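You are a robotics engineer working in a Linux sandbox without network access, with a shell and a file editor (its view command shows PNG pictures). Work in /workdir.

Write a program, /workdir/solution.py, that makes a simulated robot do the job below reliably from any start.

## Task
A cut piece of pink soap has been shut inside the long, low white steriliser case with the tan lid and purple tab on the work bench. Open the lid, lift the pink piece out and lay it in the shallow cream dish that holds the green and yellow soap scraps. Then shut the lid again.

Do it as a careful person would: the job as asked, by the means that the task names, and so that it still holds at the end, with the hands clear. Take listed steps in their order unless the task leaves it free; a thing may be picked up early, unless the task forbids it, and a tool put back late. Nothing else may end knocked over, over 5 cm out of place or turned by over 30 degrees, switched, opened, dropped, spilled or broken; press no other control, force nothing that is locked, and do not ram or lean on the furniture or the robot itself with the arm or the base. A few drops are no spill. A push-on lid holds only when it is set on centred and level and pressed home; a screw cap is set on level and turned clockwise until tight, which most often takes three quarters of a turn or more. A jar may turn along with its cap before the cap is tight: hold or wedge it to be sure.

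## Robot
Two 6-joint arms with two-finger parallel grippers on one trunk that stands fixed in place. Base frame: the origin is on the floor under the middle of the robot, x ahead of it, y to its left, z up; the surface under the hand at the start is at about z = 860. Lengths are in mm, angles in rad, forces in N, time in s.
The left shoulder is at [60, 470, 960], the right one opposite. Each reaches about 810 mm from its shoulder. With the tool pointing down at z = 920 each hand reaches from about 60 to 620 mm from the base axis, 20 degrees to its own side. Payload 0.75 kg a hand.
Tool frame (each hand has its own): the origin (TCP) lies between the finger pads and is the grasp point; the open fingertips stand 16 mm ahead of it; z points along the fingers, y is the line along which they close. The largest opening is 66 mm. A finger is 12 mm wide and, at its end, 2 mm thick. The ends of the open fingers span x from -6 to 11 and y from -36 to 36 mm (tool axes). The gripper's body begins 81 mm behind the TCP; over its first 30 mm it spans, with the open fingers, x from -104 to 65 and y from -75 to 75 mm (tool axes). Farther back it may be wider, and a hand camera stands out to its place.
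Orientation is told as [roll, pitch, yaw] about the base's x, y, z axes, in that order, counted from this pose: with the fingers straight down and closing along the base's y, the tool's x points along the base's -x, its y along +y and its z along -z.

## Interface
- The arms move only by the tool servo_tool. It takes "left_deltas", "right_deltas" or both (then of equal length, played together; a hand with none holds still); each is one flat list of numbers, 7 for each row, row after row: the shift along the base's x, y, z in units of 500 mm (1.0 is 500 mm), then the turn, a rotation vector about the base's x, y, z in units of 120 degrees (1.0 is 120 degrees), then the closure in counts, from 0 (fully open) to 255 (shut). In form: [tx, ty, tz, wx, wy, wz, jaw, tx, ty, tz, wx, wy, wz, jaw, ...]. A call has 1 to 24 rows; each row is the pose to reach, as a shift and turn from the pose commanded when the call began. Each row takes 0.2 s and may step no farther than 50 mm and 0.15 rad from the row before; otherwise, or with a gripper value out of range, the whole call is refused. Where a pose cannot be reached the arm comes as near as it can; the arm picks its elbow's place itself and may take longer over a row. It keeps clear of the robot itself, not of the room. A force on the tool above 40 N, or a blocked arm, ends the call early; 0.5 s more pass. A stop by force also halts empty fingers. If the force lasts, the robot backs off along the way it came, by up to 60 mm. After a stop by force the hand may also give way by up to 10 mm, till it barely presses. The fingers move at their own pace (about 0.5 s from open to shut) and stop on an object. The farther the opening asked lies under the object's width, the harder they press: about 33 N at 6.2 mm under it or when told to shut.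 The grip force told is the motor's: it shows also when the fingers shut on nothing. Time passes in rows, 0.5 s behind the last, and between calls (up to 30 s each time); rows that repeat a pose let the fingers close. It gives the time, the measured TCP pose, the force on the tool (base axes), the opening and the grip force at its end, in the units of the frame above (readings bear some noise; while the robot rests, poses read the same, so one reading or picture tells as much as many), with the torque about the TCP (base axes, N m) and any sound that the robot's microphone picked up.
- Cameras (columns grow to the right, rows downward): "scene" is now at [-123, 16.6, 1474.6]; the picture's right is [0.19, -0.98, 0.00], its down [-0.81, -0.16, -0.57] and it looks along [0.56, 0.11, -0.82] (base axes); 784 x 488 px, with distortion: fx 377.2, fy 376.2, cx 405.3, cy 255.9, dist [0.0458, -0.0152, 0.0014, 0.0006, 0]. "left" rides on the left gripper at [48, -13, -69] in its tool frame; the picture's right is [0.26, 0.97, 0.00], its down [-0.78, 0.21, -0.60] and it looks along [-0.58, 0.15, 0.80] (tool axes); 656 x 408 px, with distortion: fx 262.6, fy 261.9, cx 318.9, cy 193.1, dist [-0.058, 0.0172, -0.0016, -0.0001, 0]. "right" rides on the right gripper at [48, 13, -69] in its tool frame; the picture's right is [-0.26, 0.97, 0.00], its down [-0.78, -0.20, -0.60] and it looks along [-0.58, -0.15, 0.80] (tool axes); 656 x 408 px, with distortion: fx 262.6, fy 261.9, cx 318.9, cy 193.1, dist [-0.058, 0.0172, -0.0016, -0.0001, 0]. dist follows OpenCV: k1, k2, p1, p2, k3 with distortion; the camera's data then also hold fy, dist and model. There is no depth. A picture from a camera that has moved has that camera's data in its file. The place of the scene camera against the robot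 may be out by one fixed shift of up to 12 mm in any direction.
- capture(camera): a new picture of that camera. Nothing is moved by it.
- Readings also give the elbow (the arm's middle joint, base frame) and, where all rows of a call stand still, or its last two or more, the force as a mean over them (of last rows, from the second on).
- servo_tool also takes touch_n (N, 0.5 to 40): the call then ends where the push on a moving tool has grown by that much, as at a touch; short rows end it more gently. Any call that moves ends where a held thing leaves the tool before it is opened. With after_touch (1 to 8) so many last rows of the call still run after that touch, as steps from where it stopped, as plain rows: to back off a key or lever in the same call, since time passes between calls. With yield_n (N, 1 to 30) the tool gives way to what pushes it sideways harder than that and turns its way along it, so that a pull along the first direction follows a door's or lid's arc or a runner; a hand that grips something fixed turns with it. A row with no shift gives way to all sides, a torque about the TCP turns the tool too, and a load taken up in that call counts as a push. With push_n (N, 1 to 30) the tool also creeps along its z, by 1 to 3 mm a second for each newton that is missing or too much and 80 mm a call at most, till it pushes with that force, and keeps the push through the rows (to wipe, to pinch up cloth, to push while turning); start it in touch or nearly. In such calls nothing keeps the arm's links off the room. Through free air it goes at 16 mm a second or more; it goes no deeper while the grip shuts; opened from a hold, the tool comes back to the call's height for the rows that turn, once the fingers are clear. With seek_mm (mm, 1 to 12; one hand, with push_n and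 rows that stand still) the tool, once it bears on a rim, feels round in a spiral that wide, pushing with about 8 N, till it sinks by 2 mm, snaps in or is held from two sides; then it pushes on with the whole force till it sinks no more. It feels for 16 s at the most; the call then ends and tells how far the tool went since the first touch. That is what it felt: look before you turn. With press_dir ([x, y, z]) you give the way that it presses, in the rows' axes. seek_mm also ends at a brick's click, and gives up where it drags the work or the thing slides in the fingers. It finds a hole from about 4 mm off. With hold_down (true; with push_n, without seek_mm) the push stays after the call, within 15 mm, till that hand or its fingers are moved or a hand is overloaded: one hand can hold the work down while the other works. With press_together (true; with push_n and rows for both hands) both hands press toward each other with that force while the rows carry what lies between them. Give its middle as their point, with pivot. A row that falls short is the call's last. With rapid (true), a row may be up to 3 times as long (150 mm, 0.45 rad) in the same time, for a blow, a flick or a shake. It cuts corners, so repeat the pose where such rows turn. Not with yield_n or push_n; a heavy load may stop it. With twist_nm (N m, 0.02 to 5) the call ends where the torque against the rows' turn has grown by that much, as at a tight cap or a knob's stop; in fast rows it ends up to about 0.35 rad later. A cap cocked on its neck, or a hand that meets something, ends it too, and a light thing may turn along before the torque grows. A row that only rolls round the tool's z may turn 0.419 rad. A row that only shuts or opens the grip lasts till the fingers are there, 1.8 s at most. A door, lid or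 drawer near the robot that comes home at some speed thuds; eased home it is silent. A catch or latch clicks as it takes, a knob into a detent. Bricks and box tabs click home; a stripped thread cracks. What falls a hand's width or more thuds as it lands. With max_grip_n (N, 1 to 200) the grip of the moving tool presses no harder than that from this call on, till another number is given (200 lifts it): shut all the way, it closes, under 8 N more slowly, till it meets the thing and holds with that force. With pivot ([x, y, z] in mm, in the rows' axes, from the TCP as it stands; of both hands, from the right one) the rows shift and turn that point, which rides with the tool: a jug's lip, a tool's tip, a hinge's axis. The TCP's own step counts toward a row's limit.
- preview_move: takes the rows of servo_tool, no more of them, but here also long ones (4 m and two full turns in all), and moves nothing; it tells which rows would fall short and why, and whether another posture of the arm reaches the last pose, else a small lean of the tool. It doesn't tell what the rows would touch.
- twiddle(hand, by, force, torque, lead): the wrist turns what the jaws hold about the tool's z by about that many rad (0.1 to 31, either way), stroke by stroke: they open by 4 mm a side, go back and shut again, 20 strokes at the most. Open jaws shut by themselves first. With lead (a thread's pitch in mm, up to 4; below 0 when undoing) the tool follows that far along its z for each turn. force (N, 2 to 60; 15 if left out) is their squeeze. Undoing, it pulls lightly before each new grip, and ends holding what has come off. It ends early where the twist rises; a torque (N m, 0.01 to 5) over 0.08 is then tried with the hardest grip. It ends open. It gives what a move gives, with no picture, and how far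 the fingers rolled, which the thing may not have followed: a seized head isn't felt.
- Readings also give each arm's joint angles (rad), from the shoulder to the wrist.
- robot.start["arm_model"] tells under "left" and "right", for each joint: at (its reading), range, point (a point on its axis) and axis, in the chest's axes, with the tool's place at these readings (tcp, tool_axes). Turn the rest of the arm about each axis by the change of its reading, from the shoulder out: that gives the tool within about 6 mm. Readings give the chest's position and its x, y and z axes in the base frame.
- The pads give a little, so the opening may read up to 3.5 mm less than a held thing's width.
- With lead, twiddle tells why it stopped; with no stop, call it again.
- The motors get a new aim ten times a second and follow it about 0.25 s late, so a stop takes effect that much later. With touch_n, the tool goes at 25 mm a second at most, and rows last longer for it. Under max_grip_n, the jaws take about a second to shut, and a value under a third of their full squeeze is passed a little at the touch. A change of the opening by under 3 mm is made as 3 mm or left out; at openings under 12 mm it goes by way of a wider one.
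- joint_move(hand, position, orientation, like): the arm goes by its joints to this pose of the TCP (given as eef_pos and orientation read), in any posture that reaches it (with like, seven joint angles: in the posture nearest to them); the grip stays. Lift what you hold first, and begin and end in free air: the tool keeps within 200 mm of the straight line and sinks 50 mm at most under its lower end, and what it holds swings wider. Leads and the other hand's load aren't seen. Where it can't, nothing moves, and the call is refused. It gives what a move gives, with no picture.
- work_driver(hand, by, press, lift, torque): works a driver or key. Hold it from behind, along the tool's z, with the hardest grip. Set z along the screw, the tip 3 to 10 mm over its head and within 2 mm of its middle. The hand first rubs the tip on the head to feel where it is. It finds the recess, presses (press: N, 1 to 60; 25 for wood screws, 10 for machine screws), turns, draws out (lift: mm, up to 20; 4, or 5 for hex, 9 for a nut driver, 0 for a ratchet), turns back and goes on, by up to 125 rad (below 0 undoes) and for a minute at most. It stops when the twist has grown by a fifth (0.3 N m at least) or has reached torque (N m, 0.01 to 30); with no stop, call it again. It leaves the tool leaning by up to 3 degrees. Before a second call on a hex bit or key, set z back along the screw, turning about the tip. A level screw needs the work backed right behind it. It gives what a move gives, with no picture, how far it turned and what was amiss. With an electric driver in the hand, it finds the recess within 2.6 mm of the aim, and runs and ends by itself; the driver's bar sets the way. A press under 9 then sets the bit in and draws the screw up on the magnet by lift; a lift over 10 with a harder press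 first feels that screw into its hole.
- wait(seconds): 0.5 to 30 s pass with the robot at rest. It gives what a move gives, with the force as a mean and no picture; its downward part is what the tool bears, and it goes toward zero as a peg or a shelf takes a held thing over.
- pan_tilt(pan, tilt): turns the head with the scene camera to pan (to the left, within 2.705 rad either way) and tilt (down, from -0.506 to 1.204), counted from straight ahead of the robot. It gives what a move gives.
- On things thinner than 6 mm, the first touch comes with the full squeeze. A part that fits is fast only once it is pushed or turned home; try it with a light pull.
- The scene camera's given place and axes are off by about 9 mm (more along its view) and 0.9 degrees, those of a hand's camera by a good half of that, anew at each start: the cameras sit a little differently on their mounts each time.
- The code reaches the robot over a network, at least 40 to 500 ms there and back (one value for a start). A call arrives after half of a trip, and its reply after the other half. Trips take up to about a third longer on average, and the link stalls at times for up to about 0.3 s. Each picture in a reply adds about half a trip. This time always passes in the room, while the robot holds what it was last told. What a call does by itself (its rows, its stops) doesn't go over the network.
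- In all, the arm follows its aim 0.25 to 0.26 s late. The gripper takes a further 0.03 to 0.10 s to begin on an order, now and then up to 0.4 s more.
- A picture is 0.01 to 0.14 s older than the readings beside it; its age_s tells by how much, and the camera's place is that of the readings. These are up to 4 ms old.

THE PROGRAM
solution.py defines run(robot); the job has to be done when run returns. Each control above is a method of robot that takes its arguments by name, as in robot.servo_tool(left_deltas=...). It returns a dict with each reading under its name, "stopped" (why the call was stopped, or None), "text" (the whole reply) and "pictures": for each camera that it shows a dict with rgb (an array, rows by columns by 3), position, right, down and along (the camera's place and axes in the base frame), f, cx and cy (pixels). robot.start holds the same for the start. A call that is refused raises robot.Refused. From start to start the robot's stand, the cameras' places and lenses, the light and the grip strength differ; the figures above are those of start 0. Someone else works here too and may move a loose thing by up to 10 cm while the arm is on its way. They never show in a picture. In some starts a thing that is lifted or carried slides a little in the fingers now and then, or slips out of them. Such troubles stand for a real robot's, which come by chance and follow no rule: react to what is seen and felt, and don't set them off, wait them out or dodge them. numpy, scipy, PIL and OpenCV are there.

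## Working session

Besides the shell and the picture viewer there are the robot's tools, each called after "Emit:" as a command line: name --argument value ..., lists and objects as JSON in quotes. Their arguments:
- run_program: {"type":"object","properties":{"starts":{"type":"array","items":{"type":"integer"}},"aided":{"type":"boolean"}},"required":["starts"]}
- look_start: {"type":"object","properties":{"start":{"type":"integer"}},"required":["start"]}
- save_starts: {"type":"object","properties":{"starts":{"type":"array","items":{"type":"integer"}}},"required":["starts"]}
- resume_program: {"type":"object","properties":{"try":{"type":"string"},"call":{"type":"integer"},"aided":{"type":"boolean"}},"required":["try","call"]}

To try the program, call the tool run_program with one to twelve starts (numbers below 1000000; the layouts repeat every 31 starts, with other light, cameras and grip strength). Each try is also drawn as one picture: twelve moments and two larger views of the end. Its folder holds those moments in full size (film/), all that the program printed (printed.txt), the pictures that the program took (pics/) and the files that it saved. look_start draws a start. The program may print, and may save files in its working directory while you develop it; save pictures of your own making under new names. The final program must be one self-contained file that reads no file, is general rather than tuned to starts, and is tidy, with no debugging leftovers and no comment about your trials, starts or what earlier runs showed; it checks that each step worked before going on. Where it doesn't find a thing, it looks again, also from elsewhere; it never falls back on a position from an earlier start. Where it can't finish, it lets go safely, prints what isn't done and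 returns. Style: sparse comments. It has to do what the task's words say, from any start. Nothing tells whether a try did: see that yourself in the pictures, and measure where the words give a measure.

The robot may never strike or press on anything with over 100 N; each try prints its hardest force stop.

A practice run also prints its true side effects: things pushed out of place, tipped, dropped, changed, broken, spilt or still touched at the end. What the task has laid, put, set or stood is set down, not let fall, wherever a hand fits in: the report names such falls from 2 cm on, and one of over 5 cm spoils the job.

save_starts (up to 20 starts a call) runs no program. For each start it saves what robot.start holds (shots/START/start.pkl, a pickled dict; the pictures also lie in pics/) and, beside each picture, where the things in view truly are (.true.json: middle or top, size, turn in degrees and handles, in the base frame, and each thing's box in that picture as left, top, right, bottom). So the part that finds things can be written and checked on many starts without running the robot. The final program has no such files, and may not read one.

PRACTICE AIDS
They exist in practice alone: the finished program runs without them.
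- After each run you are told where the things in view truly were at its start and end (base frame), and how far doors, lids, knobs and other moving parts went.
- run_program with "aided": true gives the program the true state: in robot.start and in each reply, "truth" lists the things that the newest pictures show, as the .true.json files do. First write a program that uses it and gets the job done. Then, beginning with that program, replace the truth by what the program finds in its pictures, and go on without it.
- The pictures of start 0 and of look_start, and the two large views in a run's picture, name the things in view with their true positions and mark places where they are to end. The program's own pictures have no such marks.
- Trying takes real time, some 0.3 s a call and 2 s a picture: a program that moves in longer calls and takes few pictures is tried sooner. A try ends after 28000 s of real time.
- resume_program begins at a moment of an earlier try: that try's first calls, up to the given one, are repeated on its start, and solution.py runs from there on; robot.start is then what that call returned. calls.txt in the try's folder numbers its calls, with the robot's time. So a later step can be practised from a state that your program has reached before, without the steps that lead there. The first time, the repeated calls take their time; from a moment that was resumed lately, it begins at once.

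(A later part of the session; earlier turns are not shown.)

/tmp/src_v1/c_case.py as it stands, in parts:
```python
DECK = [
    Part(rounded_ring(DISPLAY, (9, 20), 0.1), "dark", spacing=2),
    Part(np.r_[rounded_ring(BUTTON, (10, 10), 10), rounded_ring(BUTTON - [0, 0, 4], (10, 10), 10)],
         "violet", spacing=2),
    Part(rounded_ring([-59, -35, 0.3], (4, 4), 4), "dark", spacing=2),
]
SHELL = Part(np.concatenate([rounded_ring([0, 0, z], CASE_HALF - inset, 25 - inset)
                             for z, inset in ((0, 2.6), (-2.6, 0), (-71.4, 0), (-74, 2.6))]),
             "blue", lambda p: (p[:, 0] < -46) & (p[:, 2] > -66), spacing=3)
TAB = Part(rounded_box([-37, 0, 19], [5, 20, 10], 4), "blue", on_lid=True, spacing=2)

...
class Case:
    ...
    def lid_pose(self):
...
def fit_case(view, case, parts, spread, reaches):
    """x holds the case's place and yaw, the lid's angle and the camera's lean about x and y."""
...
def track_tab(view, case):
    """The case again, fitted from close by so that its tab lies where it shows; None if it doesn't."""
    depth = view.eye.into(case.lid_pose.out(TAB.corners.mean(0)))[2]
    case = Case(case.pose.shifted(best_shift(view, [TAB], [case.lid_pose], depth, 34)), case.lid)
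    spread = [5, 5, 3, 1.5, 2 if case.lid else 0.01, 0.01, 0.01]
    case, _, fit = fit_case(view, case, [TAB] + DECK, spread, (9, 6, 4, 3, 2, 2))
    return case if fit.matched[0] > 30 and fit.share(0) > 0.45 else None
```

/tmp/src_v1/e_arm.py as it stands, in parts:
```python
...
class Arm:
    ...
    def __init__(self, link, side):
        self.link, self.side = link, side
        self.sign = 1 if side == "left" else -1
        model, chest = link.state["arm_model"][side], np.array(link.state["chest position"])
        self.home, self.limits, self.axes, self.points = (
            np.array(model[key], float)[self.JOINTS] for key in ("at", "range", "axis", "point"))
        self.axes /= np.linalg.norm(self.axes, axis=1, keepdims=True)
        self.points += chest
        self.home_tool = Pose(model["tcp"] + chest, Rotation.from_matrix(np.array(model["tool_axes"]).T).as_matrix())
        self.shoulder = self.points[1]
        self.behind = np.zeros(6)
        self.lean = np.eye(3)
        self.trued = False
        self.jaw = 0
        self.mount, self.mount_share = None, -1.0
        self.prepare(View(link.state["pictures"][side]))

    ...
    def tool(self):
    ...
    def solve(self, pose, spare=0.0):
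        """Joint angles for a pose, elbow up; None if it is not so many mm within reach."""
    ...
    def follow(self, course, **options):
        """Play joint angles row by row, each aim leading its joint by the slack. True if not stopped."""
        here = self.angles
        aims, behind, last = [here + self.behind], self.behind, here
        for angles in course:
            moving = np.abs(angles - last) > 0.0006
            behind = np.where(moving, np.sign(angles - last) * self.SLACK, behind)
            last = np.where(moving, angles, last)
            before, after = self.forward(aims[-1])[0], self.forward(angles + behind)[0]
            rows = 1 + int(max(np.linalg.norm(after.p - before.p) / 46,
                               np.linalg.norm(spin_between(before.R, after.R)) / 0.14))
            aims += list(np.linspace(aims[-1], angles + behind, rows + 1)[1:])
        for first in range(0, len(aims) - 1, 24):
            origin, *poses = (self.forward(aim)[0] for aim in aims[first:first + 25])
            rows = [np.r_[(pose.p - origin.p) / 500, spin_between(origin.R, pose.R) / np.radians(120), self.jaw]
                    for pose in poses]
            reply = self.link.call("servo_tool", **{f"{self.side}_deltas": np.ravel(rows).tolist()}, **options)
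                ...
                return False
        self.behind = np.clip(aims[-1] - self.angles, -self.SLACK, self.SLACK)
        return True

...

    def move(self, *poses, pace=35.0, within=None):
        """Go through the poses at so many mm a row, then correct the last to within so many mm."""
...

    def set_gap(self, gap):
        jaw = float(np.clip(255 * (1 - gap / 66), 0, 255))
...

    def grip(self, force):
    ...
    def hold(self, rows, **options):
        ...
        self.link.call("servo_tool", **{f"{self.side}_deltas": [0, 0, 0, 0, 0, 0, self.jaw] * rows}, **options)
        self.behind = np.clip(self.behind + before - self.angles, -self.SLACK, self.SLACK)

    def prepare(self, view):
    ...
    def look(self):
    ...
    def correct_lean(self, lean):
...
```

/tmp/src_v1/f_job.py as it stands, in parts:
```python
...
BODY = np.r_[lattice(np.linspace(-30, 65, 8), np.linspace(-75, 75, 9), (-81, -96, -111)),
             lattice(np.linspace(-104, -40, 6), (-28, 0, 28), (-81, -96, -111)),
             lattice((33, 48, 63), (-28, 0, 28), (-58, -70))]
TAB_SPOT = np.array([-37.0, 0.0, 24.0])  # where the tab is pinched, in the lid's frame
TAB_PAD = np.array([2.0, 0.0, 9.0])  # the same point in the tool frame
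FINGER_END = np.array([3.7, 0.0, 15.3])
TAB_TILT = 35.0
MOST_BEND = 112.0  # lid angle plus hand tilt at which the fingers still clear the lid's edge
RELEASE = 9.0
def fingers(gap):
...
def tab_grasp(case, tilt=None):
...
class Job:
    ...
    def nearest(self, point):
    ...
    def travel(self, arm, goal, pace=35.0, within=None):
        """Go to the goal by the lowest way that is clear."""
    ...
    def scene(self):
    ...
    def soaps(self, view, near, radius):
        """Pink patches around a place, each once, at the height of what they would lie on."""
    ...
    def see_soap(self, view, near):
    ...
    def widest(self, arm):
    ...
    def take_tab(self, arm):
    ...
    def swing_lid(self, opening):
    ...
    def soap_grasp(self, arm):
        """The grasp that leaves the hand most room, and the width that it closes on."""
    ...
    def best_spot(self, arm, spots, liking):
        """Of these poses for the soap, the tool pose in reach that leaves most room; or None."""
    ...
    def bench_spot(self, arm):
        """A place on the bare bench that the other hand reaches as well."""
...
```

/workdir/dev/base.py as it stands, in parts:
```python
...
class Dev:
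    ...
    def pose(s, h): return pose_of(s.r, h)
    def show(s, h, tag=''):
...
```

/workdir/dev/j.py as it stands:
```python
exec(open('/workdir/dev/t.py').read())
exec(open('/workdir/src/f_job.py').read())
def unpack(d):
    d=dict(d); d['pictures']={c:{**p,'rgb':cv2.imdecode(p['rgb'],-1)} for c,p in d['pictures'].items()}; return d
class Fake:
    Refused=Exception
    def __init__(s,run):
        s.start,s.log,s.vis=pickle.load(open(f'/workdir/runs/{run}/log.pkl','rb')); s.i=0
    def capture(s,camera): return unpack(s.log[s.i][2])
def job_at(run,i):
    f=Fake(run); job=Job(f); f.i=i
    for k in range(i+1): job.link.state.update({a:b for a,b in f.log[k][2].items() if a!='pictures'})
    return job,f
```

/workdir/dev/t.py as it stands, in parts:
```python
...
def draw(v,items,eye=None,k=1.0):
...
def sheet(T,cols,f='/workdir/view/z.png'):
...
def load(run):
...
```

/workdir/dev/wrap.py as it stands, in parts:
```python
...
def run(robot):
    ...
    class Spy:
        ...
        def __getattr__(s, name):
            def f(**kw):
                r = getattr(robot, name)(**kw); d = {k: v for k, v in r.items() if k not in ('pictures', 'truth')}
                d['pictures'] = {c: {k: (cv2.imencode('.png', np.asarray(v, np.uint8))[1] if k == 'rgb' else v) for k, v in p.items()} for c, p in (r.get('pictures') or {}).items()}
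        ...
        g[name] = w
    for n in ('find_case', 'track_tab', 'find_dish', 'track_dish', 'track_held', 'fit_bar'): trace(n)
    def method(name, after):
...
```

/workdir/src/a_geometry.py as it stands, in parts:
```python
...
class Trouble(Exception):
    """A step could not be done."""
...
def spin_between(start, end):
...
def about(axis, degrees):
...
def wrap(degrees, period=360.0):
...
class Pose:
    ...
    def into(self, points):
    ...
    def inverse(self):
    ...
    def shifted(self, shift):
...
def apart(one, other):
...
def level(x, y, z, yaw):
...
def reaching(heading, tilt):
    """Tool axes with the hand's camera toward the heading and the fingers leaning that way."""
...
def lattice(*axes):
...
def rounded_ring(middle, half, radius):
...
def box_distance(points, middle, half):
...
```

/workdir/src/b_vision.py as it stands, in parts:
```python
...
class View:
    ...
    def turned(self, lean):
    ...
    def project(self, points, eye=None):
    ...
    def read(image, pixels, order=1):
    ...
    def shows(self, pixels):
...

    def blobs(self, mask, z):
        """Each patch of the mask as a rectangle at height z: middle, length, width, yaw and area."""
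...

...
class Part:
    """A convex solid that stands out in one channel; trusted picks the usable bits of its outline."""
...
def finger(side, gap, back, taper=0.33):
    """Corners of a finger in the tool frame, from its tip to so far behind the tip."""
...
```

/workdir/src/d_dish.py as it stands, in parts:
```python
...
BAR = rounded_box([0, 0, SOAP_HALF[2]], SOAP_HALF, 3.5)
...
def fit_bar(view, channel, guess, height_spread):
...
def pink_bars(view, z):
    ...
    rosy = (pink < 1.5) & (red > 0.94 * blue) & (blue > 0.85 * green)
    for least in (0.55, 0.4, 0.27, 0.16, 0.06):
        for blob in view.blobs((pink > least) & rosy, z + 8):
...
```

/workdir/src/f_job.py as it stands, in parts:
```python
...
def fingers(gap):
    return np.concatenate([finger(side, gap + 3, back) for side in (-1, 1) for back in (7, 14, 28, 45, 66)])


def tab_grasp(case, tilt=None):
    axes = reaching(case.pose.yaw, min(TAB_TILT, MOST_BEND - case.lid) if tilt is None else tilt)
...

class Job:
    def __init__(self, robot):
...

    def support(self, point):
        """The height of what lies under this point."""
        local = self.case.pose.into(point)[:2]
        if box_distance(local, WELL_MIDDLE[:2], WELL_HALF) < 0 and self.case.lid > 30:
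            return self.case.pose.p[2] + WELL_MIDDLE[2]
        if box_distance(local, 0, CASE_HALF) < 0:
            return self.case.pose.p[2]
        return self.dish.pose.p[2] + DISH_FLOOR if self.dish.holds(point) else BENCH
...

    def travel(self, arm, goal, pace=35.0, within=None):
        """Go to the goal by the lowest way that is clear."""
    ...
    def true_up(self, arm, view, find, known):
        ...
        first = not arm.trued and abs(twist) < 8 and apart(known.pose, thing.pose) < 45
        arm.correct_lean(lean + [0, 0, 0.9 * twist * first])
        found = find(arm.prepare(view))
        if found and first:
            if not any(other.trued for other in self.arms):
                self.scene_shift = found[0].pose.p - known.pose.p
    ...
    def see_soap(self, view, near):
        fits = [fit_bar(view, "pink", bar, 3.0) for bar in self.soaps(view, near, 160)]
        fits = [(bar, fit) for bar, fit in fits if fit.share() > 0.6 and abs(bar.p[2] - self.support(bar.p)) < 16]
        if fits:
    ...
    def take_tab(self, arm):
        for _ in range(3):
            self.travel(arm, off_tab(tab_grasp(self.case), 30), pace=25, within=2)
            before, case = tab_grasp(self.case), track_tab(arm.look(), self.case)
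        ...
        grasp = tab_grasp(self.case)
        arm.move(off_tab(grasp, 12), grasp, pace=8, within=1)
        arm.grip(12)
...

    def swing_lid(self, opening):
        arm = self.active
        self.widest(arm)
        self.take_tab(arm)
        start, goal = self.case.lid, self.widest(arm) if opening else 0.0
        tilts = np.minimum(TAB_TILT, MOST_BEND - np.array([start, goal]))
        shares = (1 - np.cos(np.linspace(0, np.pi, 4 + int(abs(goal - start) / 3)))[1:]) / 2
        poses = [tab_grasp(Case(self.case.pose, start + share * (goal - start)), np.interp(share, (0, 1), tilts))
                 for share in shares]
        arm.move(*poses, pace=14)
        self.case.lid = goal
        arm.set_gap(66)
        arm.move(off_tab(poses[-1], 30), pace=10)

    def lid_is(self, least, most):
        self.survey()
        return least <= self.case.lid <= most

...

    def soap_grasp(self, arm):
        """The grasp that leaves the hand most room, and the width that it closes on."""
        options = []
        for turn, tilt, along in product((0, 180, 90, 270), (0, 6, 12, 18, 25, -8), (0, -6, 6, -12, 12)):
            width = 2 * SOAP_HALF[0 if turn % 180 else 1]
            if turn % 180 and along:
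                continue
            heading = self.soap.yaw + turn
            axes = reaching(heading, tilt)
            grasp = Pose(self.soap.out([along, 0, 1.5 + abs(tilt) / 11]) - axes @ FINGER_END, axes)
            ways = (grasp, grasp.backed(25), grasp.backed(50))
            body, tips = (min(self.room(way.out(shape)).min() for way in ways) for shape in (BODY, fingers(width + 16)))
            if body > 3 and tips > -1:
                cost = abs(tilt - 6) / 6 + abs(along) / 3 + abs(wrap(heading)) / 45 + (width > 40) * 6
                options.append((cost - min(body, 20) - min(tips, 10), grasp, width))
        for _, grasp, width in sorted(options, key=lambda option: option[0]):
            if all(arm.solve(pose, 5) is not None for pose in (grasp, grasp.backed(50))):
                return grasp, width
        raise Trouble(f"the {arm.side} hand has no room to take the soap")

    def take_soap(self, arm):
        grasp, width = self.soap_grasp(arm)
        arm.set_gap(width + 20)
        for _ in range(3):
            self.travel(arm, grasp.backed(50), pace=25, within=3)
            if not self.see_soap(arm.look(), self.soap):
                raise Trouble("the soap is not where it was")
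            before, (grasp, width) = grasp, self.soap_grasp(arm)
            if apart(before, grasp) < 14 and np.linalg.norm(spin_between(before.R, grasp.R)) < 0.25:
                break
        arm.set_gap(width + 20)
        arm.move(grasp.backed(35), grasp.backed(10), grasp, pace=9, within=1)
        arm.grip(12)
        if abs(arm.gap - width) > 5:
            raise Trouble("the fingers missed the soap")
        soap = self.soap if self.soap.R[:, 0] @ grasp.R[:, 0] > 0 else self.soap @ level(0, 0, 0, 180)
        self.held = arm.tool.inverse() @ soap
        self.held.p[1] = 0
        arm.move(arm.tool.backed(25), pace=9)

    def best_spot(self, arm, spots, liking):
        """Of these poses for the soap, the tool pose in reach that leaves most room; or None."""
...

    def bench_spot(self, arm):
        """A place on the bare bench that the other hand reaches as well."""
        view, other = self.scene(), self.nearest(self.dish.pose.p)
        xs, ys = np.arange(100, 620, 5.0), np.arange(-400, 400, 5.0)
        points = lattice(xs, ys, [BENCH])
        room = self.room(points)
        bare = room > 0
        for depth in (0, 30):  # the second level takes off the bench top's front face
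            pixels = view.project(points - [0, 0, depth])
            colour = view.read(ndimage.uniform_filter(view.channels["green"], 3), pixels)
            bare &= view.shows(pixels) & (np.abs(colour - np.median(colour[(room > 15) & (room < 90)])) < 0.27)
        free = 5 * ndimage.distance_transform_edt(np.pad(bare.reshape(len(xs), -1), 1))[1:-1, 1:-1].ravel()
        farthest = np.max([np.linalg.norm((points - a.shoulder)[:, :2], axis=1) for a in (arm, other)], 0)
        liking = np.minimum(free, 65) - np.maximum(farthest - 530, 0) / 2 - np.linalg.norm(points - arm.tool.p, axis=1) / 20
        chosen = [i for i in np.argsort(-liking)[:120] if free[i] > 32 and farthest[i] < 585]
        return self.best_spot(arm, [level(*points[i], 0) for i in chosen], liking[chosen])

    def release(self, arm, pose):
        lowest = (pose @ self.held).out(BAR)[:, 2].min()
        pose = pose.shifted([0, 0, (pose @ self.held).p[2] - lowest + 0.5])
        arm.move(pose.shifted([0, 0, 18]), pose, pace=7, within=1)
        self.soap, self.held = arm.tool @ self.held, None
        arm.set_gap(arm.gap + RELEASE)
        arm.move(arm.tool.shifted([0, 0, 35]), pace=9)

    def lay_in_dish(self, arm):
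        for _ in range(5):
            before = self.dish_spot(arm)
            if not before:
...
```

View /workdir/view/z.png

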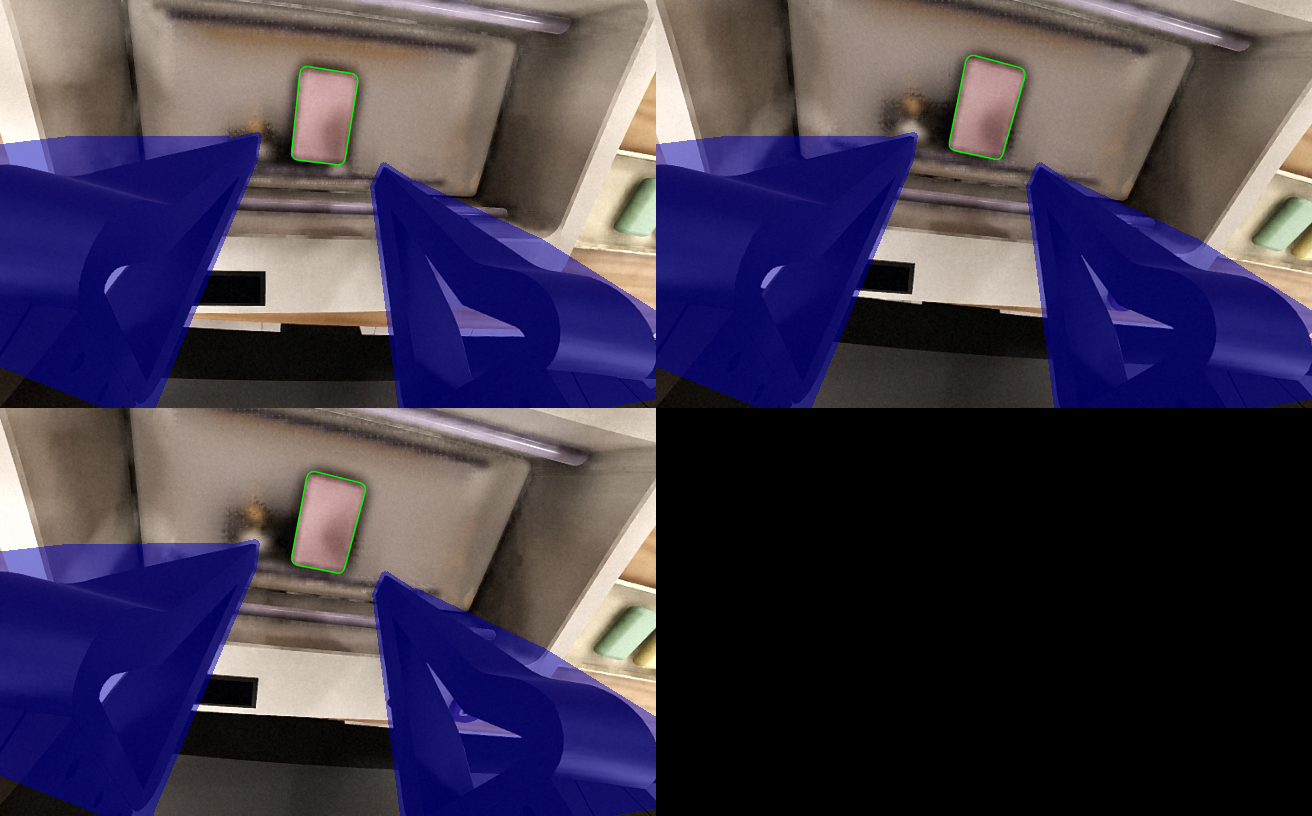

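```bash
cd /workdir; cat > dev/t8.py <<'EOF'
exec(open('dev/j.py').read())
T=[]
WELL=Part(rounded_ring([14,0,0],WELL_HALF,10),'dark',lambda p:(p[:,0]<50)&((np.abs(p[:,1])<88)|(p[:,0]>-20)),spacing=6)
for run,idx in (('009_start0',(21,26)),('009_start1',(20,26)),('009_start2',(21,30,46))):
    log,vis,dec=load(run)
    for name,a,_ in vis:
        if name!='see_soap': continue
        view,near,case,dish=dec(a)
        if view.index not in idx: continue
        soap,_=fit_bar(view,'pink',near,8.0)
        c1,l1,f1=fit_case(view,case,DECK+[SHELL],[8,8,6,2,0.01,0.01,0.01],(20,12,8,5,3,2,2))
        c2,l2,f2=fit_case(view,c1,DECK+[SHELL,WELL],[8,8,6,2,0.01,2,2],(8,5,3,2,2,2,2))
        s2,_=fit_bar(view.turned(l2),'pink',near,8.0)
        print(run,view.index,case.pose.p,'|',c1.pose.p,round(c1.pose.yaw,1),f1.matched,f1.sampled,'soap',c1.pose.into(soap.p),'|',c2.pose.p,round(c2.pose.yaw,1),l2,f2.matched,f2.sampled,'soap',c2.pose.into(s2.p))
        T.append(draw(view.turned(l2),[(c2.pose,p.corners) for p in DECK+[SHELL,WELL]]))
sheet(T[:6],2)
EOF
python3 dev/t8.py
```

```text
009_start0 21 [418.7 102.6 932.6] | [417.6 104.7 929.4] -0.1 [61 31 12 78] [61 31 12 78] soap [ 15.3   0.1 -58.2] | [416.8 103.8 930.4] -0.2 [-0.2  0.3  0. ] [61 31 12 78 38] [61 31 12 78 38] soap [ 14.8   0.2 -59.1]
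009_start0 26 [418.7 102.6 932.6] | [414.9 102.3 931.8] 0.5 [51  0 15 34] [51  0 15 34] soap [ 14.7  -0.5 -57.5] | [415.1 101.3 933.2] -0.3 [-0.5  0.9  0. ] [50  0 13 34 72] [50  0 13 34 80] soap [ 13.4   0.1 -59.2]
009_start1 20 [413.9  52.8 931.3] | [413.7  52.7 930.7] -0.0 [65 33 13 88] [65 33 13 88] soap [ 15.2   0.2 -57.1] | [413.5  51.5 931.8] -0.2 [-0.3  0.2  0. ] [65 33 13 88 44] [65 33 13 88 44] soap [ 14.7   0.2 -58.1]
009_start1 26 [413.9  52.8 931.3] | [412.   48.9 932.6] 0.5 [68  0 26 38] [68  0 26 38] soap [ 14.7  -0.3 -56.8] | [410.9  49.5 932.8] 0.8 [0.7 1.1 0. ] [67  0 21 37 55] [67  0 26 37 55] soap [ 14.6  -0.2 -57.7]
009_start2 21 [465.2 106.6 921.7] | [466.7 109.2 926.1] 2.6 [61 31 12 74] [61 31 12 74] soap [ 14.5   0.  -60. ] | [466.7 108.5 927.3] 2.5 [-0.2  0.2  0. ] [62 31 12 75 39] [62 31 12 75 39] soap [ 13.9   0.  -61.1]
009_start2 30 [465.7 106.3 920.2] | [465.7 109.1 930.6] 5.7 [50  0  5 32] [50  0  5 32] soap [ 14.8  -0.9 -57.5] | [464.6 108.5 930.8] 5.1 [-0.5  1.2  0. ] [50  0  5 32 57] [50  0  7 32 60] soap [ 14.7  -0.6 -58.3]
009_start2 46 [438.8 104.8 928.4] | [437.7 105.6 930.4] 10.0 [77  0  0 35] [77  0  0 35] soap [  9.9   4.7 -58.1] | [437.6 104.1 931.2] 8.7 [-1.3  0.4  0. ] [77  0  0 35 78] [77  0  0 35 80] soap [  9.4   5.1 -59. ]
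```

View /workdir/view/z.png

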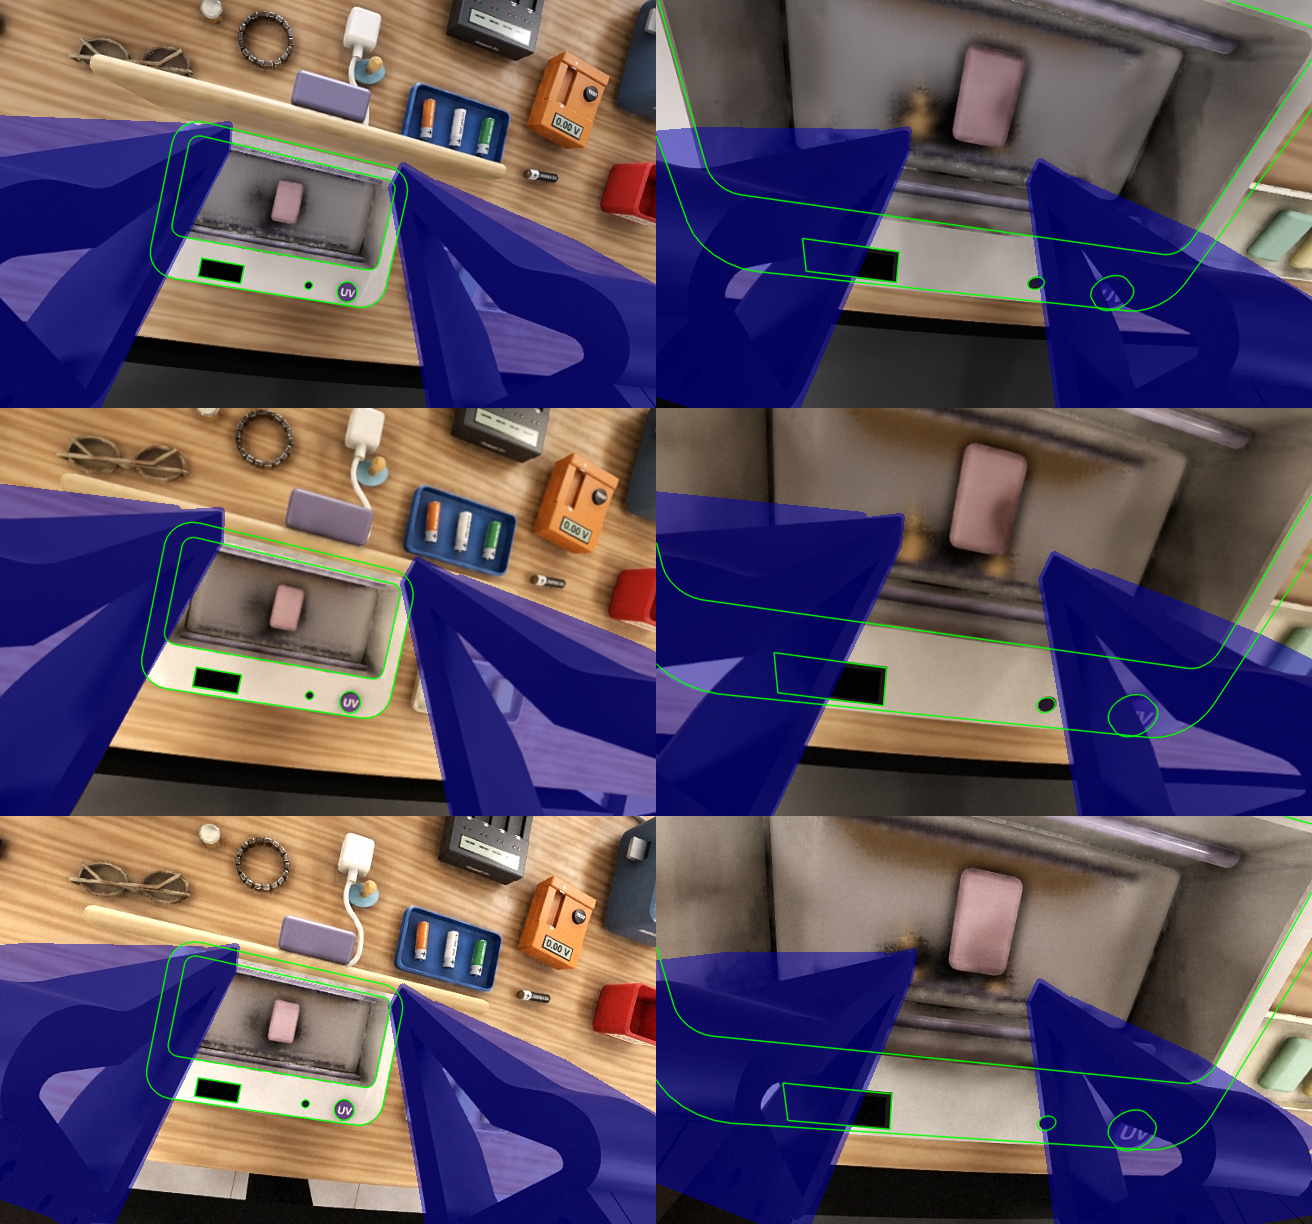

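```bash
cd /workdir; cat > dev/ed.py <<'EOF'
def sub(f,a,b):
    f='/workdir/src/'+f; s=open(f).read(); assert s.count(a)==1,(f,a,s.count(a)); open(f,'w').write(s.replace(a,b))
def between(f,a,b,new):
    f='/workdir/src/'+f; s=open(f).read(); assert s.count(a)==1,(f,a,s.count(a)); i=s.index(a); j=s.index(b,i+1) if b else len(s); open(f,'w').write(s[:i]+new+s[j:])
EOF
python3 - <<'EOF'
exec(open('/workdir/dev/ed.py').read())
sub('c_case.py','''TAB = Part(''','''WELL = Part(rounded_ring(WELL_MIDDLE * [1, 1, 0], WELL_HALF, 10), "dark",
            lambda p: (p[:, 0] < 50) & ((np.abs(p[:, 1]) < 88) | (p[:, 0] > -20)), spacing=6)
TAB = Part(''')
sub('c_case.py','''    return case if fit.matched[0] > 30 and fit.share(0) > 0.45 else None
''','''    return case if fit.matched[0] > 30 and fit.share(0) > 0.45 else None


def track_well(view, case):
    """The open case again, fitted from close above its well; unchanged if too little of it shows."""
    found, _, fit = fit_case(view, case, DECK + [SHELL, WELL], [6, 6, 5, 3, 0.01, 0.01, 0.01], (16, 10, 6, 4, 2, 2))
    return found if fit.share() > 0.65 and fit.matched.sum() > 60 else case
''')
sub('d_dish.py','for least in (0.55, 0.4, 0.27, 0.16, 0.06):','for least in np.geomspace(0.6, 0.06, 12):')
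sub('e_arm.py','''        self.behind = np.zeros(6)
        self.lean''','''        self.behind = np.zeros(6)  # the part of the aim's lead that friction takes
        self.beyond = np.zeros(6)  # the rest of it, since the move began: sag, or a push on something
        self.lean''')
sub('e_arm.py','''        self.behind = np.clip(aims[-1] - self.angles, -self.SLACK, self.SLACK)
        return True''','''        lead = aims[-1] - self.angles
        self.behind = np.clip(lead, -self.SLACK, self.SLACK)
        self.beyond += lead - self.behind
        return True''')
between('e_arm.py','    def move(self','    def set_gap','''    def move(self, *poses, pace=35.0, within=np.inf, touching=False):
        """Go through the poses at so many mm a row, then correct the last to within so many mm."""
        course = self.course(poses, pace)
        course, miss = course + course[-1:], np.inf
        self.beyond = np.zeros(6)
        for _ in range(3):
            if not self.follow(course):
                raise Trouble(f"the {self.side} arm was stopped: {self.link.state['stopped']}")
            course, before, miss = course[-2:], miss, apart(self.tool, poses[-1])
            if miss <= within or miss > before - 0.5:
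                break
        if touching:
            self.behind += self.beyond

''')
sub('e_arm.py','''        self.behind = np.clip(self.behind + before - self.angles, -self.SLACK, self.SLACK)''','''        self.behind += before - self.angles''')

sub('f_job.py','finger(side, gap + 3, back) for','finger(side, gap + 3, back, 0.42) for')
sub('f_job.py','for back in (7, 14, 28, 45, 66)])','for back in range(6, 73, 6)])')
between('f_job.py','def tab_grasp','class Job','''def tab_grasp(case, tilt=None, spot=TAB_SPOT):
    axes = reaching(case.pose.yaw, min(TAB_TILT, MOST_BEND - case.lid) if tilt is None else tilt)
    return Pose(case.lid_pose.out(spot) - axes @ TAB_PAD, axes)


def off_tab(grasp, distance):
    return grasp @ level(0.15 * distance, 0, -distance, 0)


def raised(grasp, height):
    """The fingertips straight above a grasp, with the hand leaning back from the open lid."""
    axes = grasp.R @ about("y", min(height / 5, 10))
    return Pose(grasp.out(FINGER_END) + [0, 0, height] - axes @ FINGER_END, axes)


''')
sub('f_job.py','def travel(self, arm, goal, pace=35.0, within=None):','def travel(self, arm, goal, pace=35.0, within=np.inf):')
between('f_job.py','    def swing_lid','    def lid_is','''    def swing_lid(self, opening):
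        arm = self.active
        self.widest(arm)
        self.take_tab(arm)
        spot = self.case.lid_pose.into(arm.tool.out(TAB_PAD))
        start, goal = self.case.lid, self.widest(arm) if opening else -1.5
        tilts = np.minimum(TAB_TILT, MOST_BEND - np.array([start, goal]))
        shares = [(0, 0.25, 4), (0.25, 0.55, 4), (0.55, 0.88, 4), (0.88, 1, 2 if opening else 0.7)]
        for first, last, step in shares:
            poses = [tab_grasp(Case(self.case.pose, start + share * (goal - start)), np.interp(share, (0, 1), tilts), spot)
                     for share in np.linspace(first, last, 2 + int((last - first) * abs(goal - start) / step))[1:]]
            arm.move(*poses, pace=14, touching=last == 1)
        self.case.lid = max(goal, 0.0)
        arm.set_gap(66)
        arm.move(off_tab(poses[-1], 30), pace=10)

''')
sub('f_job.py','arm.move(off_tab(grasp, 12), grasp, pace=8, within=1)','arm.move(off_tab(grasp, 12), grasp, pace=8, within=2.5)')
sub('f_job.py','self.travel(arm, off_tab(tab_grasp(self.case), 30), pace=25, within=2)','self.travel(arm, off_tab(tab_grasp(self.case), 30), pace=25, within=5)')
between('f_job.py','    def soap_grasp','    def best_spot','''    def soap_grasp(self, arm):
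        """The grasp that leaves the hand most room, and the width that it closes on."""
        options = []
        for turn, skew, tilt, along in product((0, 180, 90, 270), (0, -12, 12, -25, 25), (6, 10, 14, 20, 28, 0), range(-16, 17, 2)):
            width = 2 * SOAP_HALF[0 if turn % 180 else 1]
            if turn % 180 and (abs(along) > 4 or abs(skew) > 12):
                continue
            heading = self.soap.yaw + turn + skew
            end = (self.soap @ level(0, 0, 0, turn)).out([along, 0, 1.5 + tilt / 11])
            cost = abs(tilt - 10) / 6 + abs(along) / 5 + abs(skew) / 2 + abs(wrap(heading)) / 45 + (width > 40) * 6
            options.append((cost, Pose(end - reaching(heading, tilt) @ FINGER_END, reaching(heading, tilt)), width))
        best = (-np.inf, None)
        for cost, grasp, width in sorted(options, key=lambda option: option[0]):
            if 33 - cost < best[0]:
                break
            body, tips = (self.room(grasp.out(shape)).min() for shape in (BODY, fingers(width + 16)))
            worth = 2 * min(tips, 9) + 0.25 * min(tips, 16) + 1.5 * min(body, 4) + 0.25 * min(body, 20) - cost
            if min(body, tips) > -1 and worth > best[0]:
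                if all(arm.solve(pose, 5) is not None for pose in (grasp, raised(grasp, 50))):
                    best = (worth, (grasp, width))
        if not best[1]:
            raise Trouble(f"the {arm.side} hand has no room to take the soap")
        return best[1]

    def take_soap(self, arm):
        grasp, width = self.soap_grasp(arm)
        arm.set_gap(width + 20)
        in_well = self.in_well(self.soap.p)
        for _ in range(3):
            self.travel(arm, raised(grasp, 50), pace=25, within=6)
            view, before = arm.look(), self.soap
            if not self.see_soap(view, self.soap):
                raise Trouble("the soap is not where it was")
            if in_well and apart(before, self.soap) < 25:
                self.case = track_well(view, Case(self.case.pose.shifted(self.soap.p - before.p), self.case.lid))
            before, (grasp, width) = grasp, self.soap_grasp(arm)
            if apart(before, grasp) < 16 and np.linalg.norm(spin_between(before.R, grasp.R)) < 0.25:
                break
        arm.set_gap(width + 20)
        arm.move(raised(grasp, 35), raised(grasp, 20), raised(grasp, 8), grasp, pace=8, within=2.5, touching=True)
        arm.grip(12)
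        if abs(arm.gap - width) > 5:
            raise Trouble("the fingers missed the soap")
        turn = 90 * round(wrap(grasp.yaw - self.soap.yaw) / 90)
        self.held = arm.tool.inverse() @ level(*self.soap.p, arm.tool.yaw - turn + (180 if abs(turn) == 180 else 0))
        self.held.p[1] = 0
        arm.move(*(raised(arm.tool, height) for height in ((12, 30, 50, 72) if in_well else (12, 25))), pace=9)

''')
sub('f_job.py','''    def support(self, point):
        """The height of what lies under this point."""
        local = self.case.pose.into(point)[:2]
        if box_distance(local, WELL_MIDDLE[:2], WELL_HALF) < 0 and self.case.lid > 30:
            return self.case.pose.p[2] + WELL_MIDDLE[2]
        if box_distance(local, 0, CASE_HALF) < 0:
''','''    def in_well(self, point):
        return self.case.lid > 30 and box_distance(self.case.pose.into(point)[:2], WELL_MIDDLE[:2], WELL_HALF) < 0

    def support(self, point):
        """The height of what lies under this point."""
        if self.in_well(point):
            return self.case.pose.p[2] + WELL_MIDDLE[2]
        if box_distance(self.case.pose.into(point)[:2], 0, CASE_HALF) < 0:
''')
between('f_job.py','    def bench_spot','    def lay_in_dish','''    def bench_spot(self, arm):
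        """A place on the bare bench that the other hand reaches as well."""
        view, other = self.scene(), self.nearest(self.dish.pose.p)
        xs, ys = np.arange(100, 620, 5.0), np.arange(-400, 400, 5.0)
        points = lattice(xs, ys, [BENCH])
        room = np.minimum(box_distance(self.case.pose.into(points)[:, :2], 0, CASE_HALF),
                          box_distance(self.dish.pose.into(points)[:, :2], 0, DISH_HALF))
        usual = np.median(view.tints(points[(room > 15) & (room < 90)]), 0)
        bare = room > 0
        for depth in (0, 30):  # the second level takes off the bench top's front face
            tints = view.tints(points - [0, 0, depth])
            strength = tints @ usual / (usual @ usual)
            bare &= (strength > 0.6) & (tints @ usual > 0.97 * np.linalg.norm(tints, axis=1) * np.linalg.norm(usual))
        free = 5 * ndimage.distance_transform_edt(np.pad(bare.reshape(len(xs), -1), 1))[1:-1, 1:-1].ravel()
        farthest = np.max([np.linalg.norm((points - a.shoulder)[:, :2], axis=1) for a in (arm, other)], 0)
        liking = np.minimum(free, 65) - np.maximum(farthest - 530, 0) / 2 - np.linalg.norm(points - arm.tool.p, axis=1) / 20
        chosen = [i for i in np.argsort(-liking)[:120] if free[i] > 30 and farthest[i] < 600]
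        return self.best_spot(arm, [level(*points[i], 0) for i in chosen], liking[chosen])

    def release(self, arm, pose):
        lowest = (pose @ self.held).out(BAR)[:, 2].min()
        pose = pose.shifted([0, 0, (pose @ self.held).p[2] - lowest + 0.5])
        arm.move(pose.shifted([0, 0, 18]), pose, pace=7, within=3, touching=True)
        self.soap, self.held = arm.tool @ self.held, None
        arm.set_gap(arm.gap + RELEASE)
        arm.move(arm.tool.shifted([0, 0, 35]), pace=9)

''')
sub('b_vision.py','''    def blobs(self''','''    def tints(self, points):
        """The colour at each point with its brightness taken out; zero where the point doesn't show."""
        pixels = self.project(points)
        colour = np.stack([self.read(ndimage.uniform_filter(plane, 3), pixels) for plane in self.planes], -1)
        bright = colour.mean(1, keepdims=True)
        return (colour - bright) / (bright + 10) * self.shows(pixels)[:, None]

    def blobs(self''')
sub('f_job.py','''        fits = [fit_bar(view, "pink", bar, 3.0) for bar in self.soaps(view, near, 160)]
        fits = [(bar, fit) for bar, fit in fits if fit.share() > 0.6 and abs''','''        fits = [fit_bar(view, "pink", bar, 5.0) for bar in self.soaps(view, near, 160) + [level(*near.p, near.yaw)]]
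        fits = [(bar, fit) for bar, fit in fits if fit.share() > 0.7 and fit.matched[0] > 25 and abs''')
sub('f_job.py','''        arm.correct_lean(lean + [0, 0, 0.9 * twist * first])
        found = find(arm.prepare(view))
        if found and first:
''','''        if not first:
            return thing
        arm.correct_lean(lean + [0, 0, 0.9 * twist])
        found = find(arm.prepare(view))
        if found:
            arm.correct_lean(found[1])
''')
s=open('/workdir/dev/wrap.py').read()
s=s.replace("if k not in ('pictures', 'truth')}","if k not in ('pictures',)}").replace("'track_tab', ","'track_tab', 'track_well', ")
open('/workdir/dev/wrap.py','w').write(s)
EOF
dev/build.sh dev
```

```text
1329 solution.py
```

Emit:
run_program --starts '[1,2,3]' --aided true

```text
start 1: the program ran to its end; ended at 165 s after 76 calls; force stops 0; side effects: none; picture: runs/011_start1/film.png
truly, at the start (base frame, mm): uv steriliser lid middle [430.0, 50.0, 939.0], turned to -0.0 degrees (shut 0.0, open 105.0); soap scrap dish middle [370.0, -220.0, 867.0], turned 90.0 degrees; uv steriliser start button middle [357.0, -25.0, 934.0], slid to -0.0 (shut 0.0, open 3.0); uv steriliser box middle [416.0, 50.0, 897.0], turned -90.0 degrees; soap scrap middle [370.0, -220.0, 868.0], turned -93.0 degrees; soap scrap middle [367.0, -270.0, 868.0], turned -85.0 degrees; uv steriliser box cord middle [530.0, 25.0, 877.0]; rechargeable battery middle [570.0, -150.0, 870.0], turned -177.0 degrees; rechargeable battery middle [570.0, -105.0, 870.0], turned -174.0 degrees; reading glasses middle [550.0, 250.0, 868.0], turned 98.0 degrees; battery tray middle [570.0, -150.0, 868.0], turned -90.0 degrees; rechargeable battery middle [570.0, -195.0, 870.0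], turned -180.0 degrees; battery middle [540.0, -305.0, 867.0], turned 95.0 degrees; link bracelet middle [610.0, 115.0, 865.0], turned 90.0 degrees
truly, at the end (base frame, mm): uv steriliser lid middle [426.0, 52.0, 939.0], turned to -0.0 degrees (shut 0.0, open 105.0); soap scrap middle [377.0, -174.0, 868.0], turned 90.0 degrees; soap scrap dish middle [370.0, -220.0, 867.0], turned 90.0 degrees; soap scrap middle [367.0, -270.0, 868.0], turned -85.0 degrees; soap scrap middle [370.0, -220.0, 868.0], turned -93.0 degrees; nine-volt battery middle [550.0, 410.0, 868.0], turned -100.0 degrees; spent battery box middle [550.0, -490.0, 882.0], turned -94.0 degrees; smoke detector test button middle [559.0, 559.0, 896.0], slid to -0.0 (shut 0.0, open 3.0); battery middle [540.0, -305.0, 867.0], turned 95.0 degrees; reading glasses middle [550.0, 250.0, 868.0], turned 98.0 degrees; smoke detector middle [588.0, 554.0, 878.0], turned -100.0 degrees; smoke detector battery flap middle [608.0, 550.0, 899.0], turned to -0.0 degrees (shut 0.0, open 110.0); bench far left top drawer middle [425.0, 520.0, 706.0], slid to 0.0 (shut 0.0, open 347.0)
truly, parts that move: uv steriliser lid turns from 0 (shut) to 105 (open) degrees: -0 at the start, -0 to 85.5 on the way, -0 at the end; uv steriliser start button slides from 0 (shut) to 3 (open) mm: -0 at the start, -0 to -0 on the way, -0 at the end; smoke detector test button slides from 0 (shut) to 3 (open) mm: -0 at the start, -0 to -0 on the way, -0 at the end; smoke detector battery flap turns from 0 (shut) to 110 (open) degrees: -0 at the start, -0 to -0 on the way, -0 at the end; bench inner right top drawer slides from 0 (shut) to 347 (open) mm: 0 at the start, 0 to 0 on the way, 0 at the end; ultrasonic cleaner start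 button slides from 0 (shut) to 3 (open) mm: -0 at the start, -0 to -0 on the way, -0 at the end; bench inner left top drawer slides from 0 (shut) to 347 (open) mm: 0 at the start, 0 to 0 on the way, 0 at the end; battery test button slides from 0 (shut) to 3 (open) mm: -0 at the start, -0 to -0 on the way, -0 at the end

start 2: the program ran to its end; ended at 66 s after 33 calls; force stops 1, the hardest at 40 N; side effects: uv box was pushed out of place; uv box cord was pushed out of place; picture: runs/011_start2/film.png
truly, at the start (base frame, mm): uv steriliser lid middle [480.0, 100.0, 939.0], turned to -0.0 degrees (shut 0.0, open 105.0); soap scrap dish middle [420.0, -170.0, 867.0], turned 90.0 degrees; uv steriliser start button middle [407.0, 25.0, 934.0], slid to -0.0 (shut 0.0, open 3.0); uv steriliser box middle [466.0, 100.0, 897.0], turned -90.0 degrees; soap scrap middle [420.0, -170.0, 868.0], turned -93.0 degrees; soap scrap middle [417.0, -220.0, 868.0], turned -85.0 degrees; uv steriliser box cord middle [580.0, 75.0, 877.0]; rechargeable battery middle [620.0, -100.0, 870.0], turned -177.0 degrees; rechargeable battery middle [620.0, -55.0, 870.0], turned -174.0 degrees; rechargeable battery middle [620.0, -145.0, 870.0], turned -180.0 degrees; battery tray middle [620.0, -100.0, 868.0], turned -90.0 degrees
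truly, at the end (base frame, mm): uv steriliser lid middle [563.0, 107.0, 939.0], turned to -0.0 degrees (shut 0.0, open 105.0); soap scrap dish middle [420.0, -170.0, 867.0], turned 90.0 degrees; soap scrap middle [417.0, -220.0, 868.0], turned -85.0 degrees; soap scrap middle [420.0, -170.0, 868.0], turned -93.0 degrees; spent battery box middle [600.0, -440.0, 882.0], turned -94.0 degrees; nine-volt battery middle [600.0, 460.0, 868.0], turned -100.0 degrees; reading glasses middle [600.0, 300.0, 868.0], turned 98.0 degrees; smoke detector test button middle [609.0, 609.0, 896.0], slid to -0.0 (shut 0.0, open 3.0); battery middle [590.0, -255.0, 867.0], turned 95.0 degrees
truly, parts that move: uv steriliser lid turns from 0 (shut) to 105 (open) degrees: -0 at the start, -0 to 79.5 on the way, -0 at the end; uv steriliser start button slides from 0 (shut) to 3 (open) mm: -0 at the start, -0 to -0 on the way, -0 at the end; smoke detector test button slides from 0 (shut) to 3 (open) mm: -0 at the start, -0 to -0 on the way, -0 at the end; ultrasonic cleaner start button slides from 0 (shut) to 3 (open) mm: -0 at the start, -0 to -0 on the way, -0 at the end; bench inner left top drawer slides from 0 (shut) to 347 (open) mm: 0 at the start, 0 to 0 on the way, 0 at the end; ultrasonic cleaner lid turns from 0 (shut) to 105 (open) degrees: -0 at the start, -0 to -0 on the way, -0 at the end
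While trying to lay the pink soap in the dish: the left arm was stopped: stopped in row 8 (left hand): the force on the tool passed its limit at 40 N (the readings are from after the stop); the commanded pose is now the measured one
While trying to lay the pink soap in the dish: the left hand has no clear way to [ 551.  111. 1102.]
While trying to lay the pink soap in the dish: the left hand has no clear way to [ 576.  112. 1102.]
While trying to lay the pink soap in the dish: the left hand has no clear way to [ 576.  112. 1102.]
While trying to lay the pink soap in the dish: the left hand has no clear way to [ 576.  112. 1102.]
While trying to lay the pink soap in the dish: the left hand has no clear way to [ 576.  112. 1102.]
While trying to lay the pink soap in the dish: the left hand has no clear way to [ 576.  112. 1102.]
While trying to lay the pink soap in the dish: the left hand has no clear way to [ 576.  112. 1102.]
While trying to lay the pink soap in the dish: the left hand has no clear way to [ 576.  112. 1102.]
While trying to lay the pink soap in the dish: the left hand has no clear way to [ 576.  112. 1102.]
While trying to lay the pink soap in the dish: the left hand has no clear way to [ 576.  112. 1102.]
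Giving up: could not lay the pink soap in the dish. Not done: lay the pink soap in the dish; shut the lid.

start 3: the program ran to its end; ended at 156 s after 73 calls; force stops 0; side effects: none; picture: runs/011_start3/film.png
truly, at the start (base frame, mm): uv steriliser lid middle [430.0, 100.0, 939.0], turned to -0.0 degrees (shut 0.0, open 105.0); soap scrap dish middle [370.0, -170.0, 867.0], turned 90.0 degrees; uv steriliser start button middle [357.0, 25.0, 934.0], slid to -0.0 (shut 0.0, open 3.0); uv steriliser box middle [416.0, 100.0, 897.0], turned -90.0 degrees; soap scrap middle [370.0, -170.0, 868.0], turned -93.0 degrees; soap scrap middle [367.0, -220.0, 868.0], turned -85.0 degrees; uv steriliser box cord middle [530.0, 75.0, 877.0]; rechargeable battery middle [570.0, -100.0, 870.0], turned -177.0 degrees; rechargeable battery middle [570.0, -55.0, 870.0], turned -174.0 degrees; rechargeable battery middle [570.0, -145.0, 870.0], turned -180.0 degrees; battery tray middle [570.0, -100.0, 868.0], turned -90.0 degrees; battery middle [540.0, -255.0, 867.0], turned 95.0 degrees; reading glasses middle [550.0, 300.0, 868.0], turned 98.0 degrees
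truly, at the end (base frame, mm): uv steriliser lid middle [422.0, 105.0, 939.0], turned to -0.0 degrees (shut 0.0, open 105.0); soap scrap middle [374.0, -123.0, 868.0], turned 90.0 degrees; soap scrap dish middle [370.0, -170.0, 867.0], turned 90.0 degrees; soap scrap middle [367.0, -220.0, 868.0], turned -85.0 degrees; spent battery box middle [550.0, -440.0, 882.0], turned -94.0 degrees; soap scrap middle [370.0, -170.0, 868.0], turned -93.0 degrees; nine-volt battery middle [550.0, 460.0, 868.0], turned -100.0 degrees; reading glasses middle [550.0, 300.0, 868.0], turned 98.0 degrees; battery middle [540.0, -255.0, 867.0], turned 95.0 degrees; uv steriliser box middle [408.0, 106.0, 897.0], turned -92.0 degrees; smoke detector test button middle [559.0, 609.0, 896.0], slid to -0.0 (shut 0.0, open 3.0); ultrasonic cleaner start button middle [675.0, 302.0, 980.0], slid to -0.0 (shut 0.0, open 3.0); uv steriliser start button middle [347.0, 32.0, 934.0], slid to -0.0 (shut 0.0, open 3.0); smoke detector middle [588.0, 604.0, 878.0], turned -100.0 degrees; smoke detector battery flap middle [608.0, 600.0, 899.0], turned to -0.0 degrees (shut 0.0, open 110.0)
truly, parts that move: uv steriliser lid turns from 0 (shut) to 105 (open) degrees: -0 at the start, -0 to 88 on the way, -0 at the end; uv steriliser start button slides from 0 (shut) to 3 (open) mm: -0 at the start, -0 to -0 on the way, -0 at the end; smoke detector test button slides from 0 (shut) to 3 (open) mm: -0 at the start, -0 to -0 on the way, -0 at the end; smoke detector battery flap turns from 0 (shut) to 110 (open) degrees: -0 at the start, -0 to -0 on the way, -0 at the end; ultrasonic cleaner start button slides from 0 (shut) to 3 (open) mm: -0 at the start, -0 to -0 on the way, -0 at the end; bench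 inner right top drawer slides from 0 (shut) to 347 (open) mm: 0 at the start, 0 to 0 on the way, 0 at the end; bench inner left top drawer slides from 0 (shut) to 347 (open) mm: 0 at the start, 0 to 0 on the way, 0 at the end; battery test button slides from 0 (shut) to 3 (open) mm: -0 at the start, -0 to -0 on the way, -0 at the end
```

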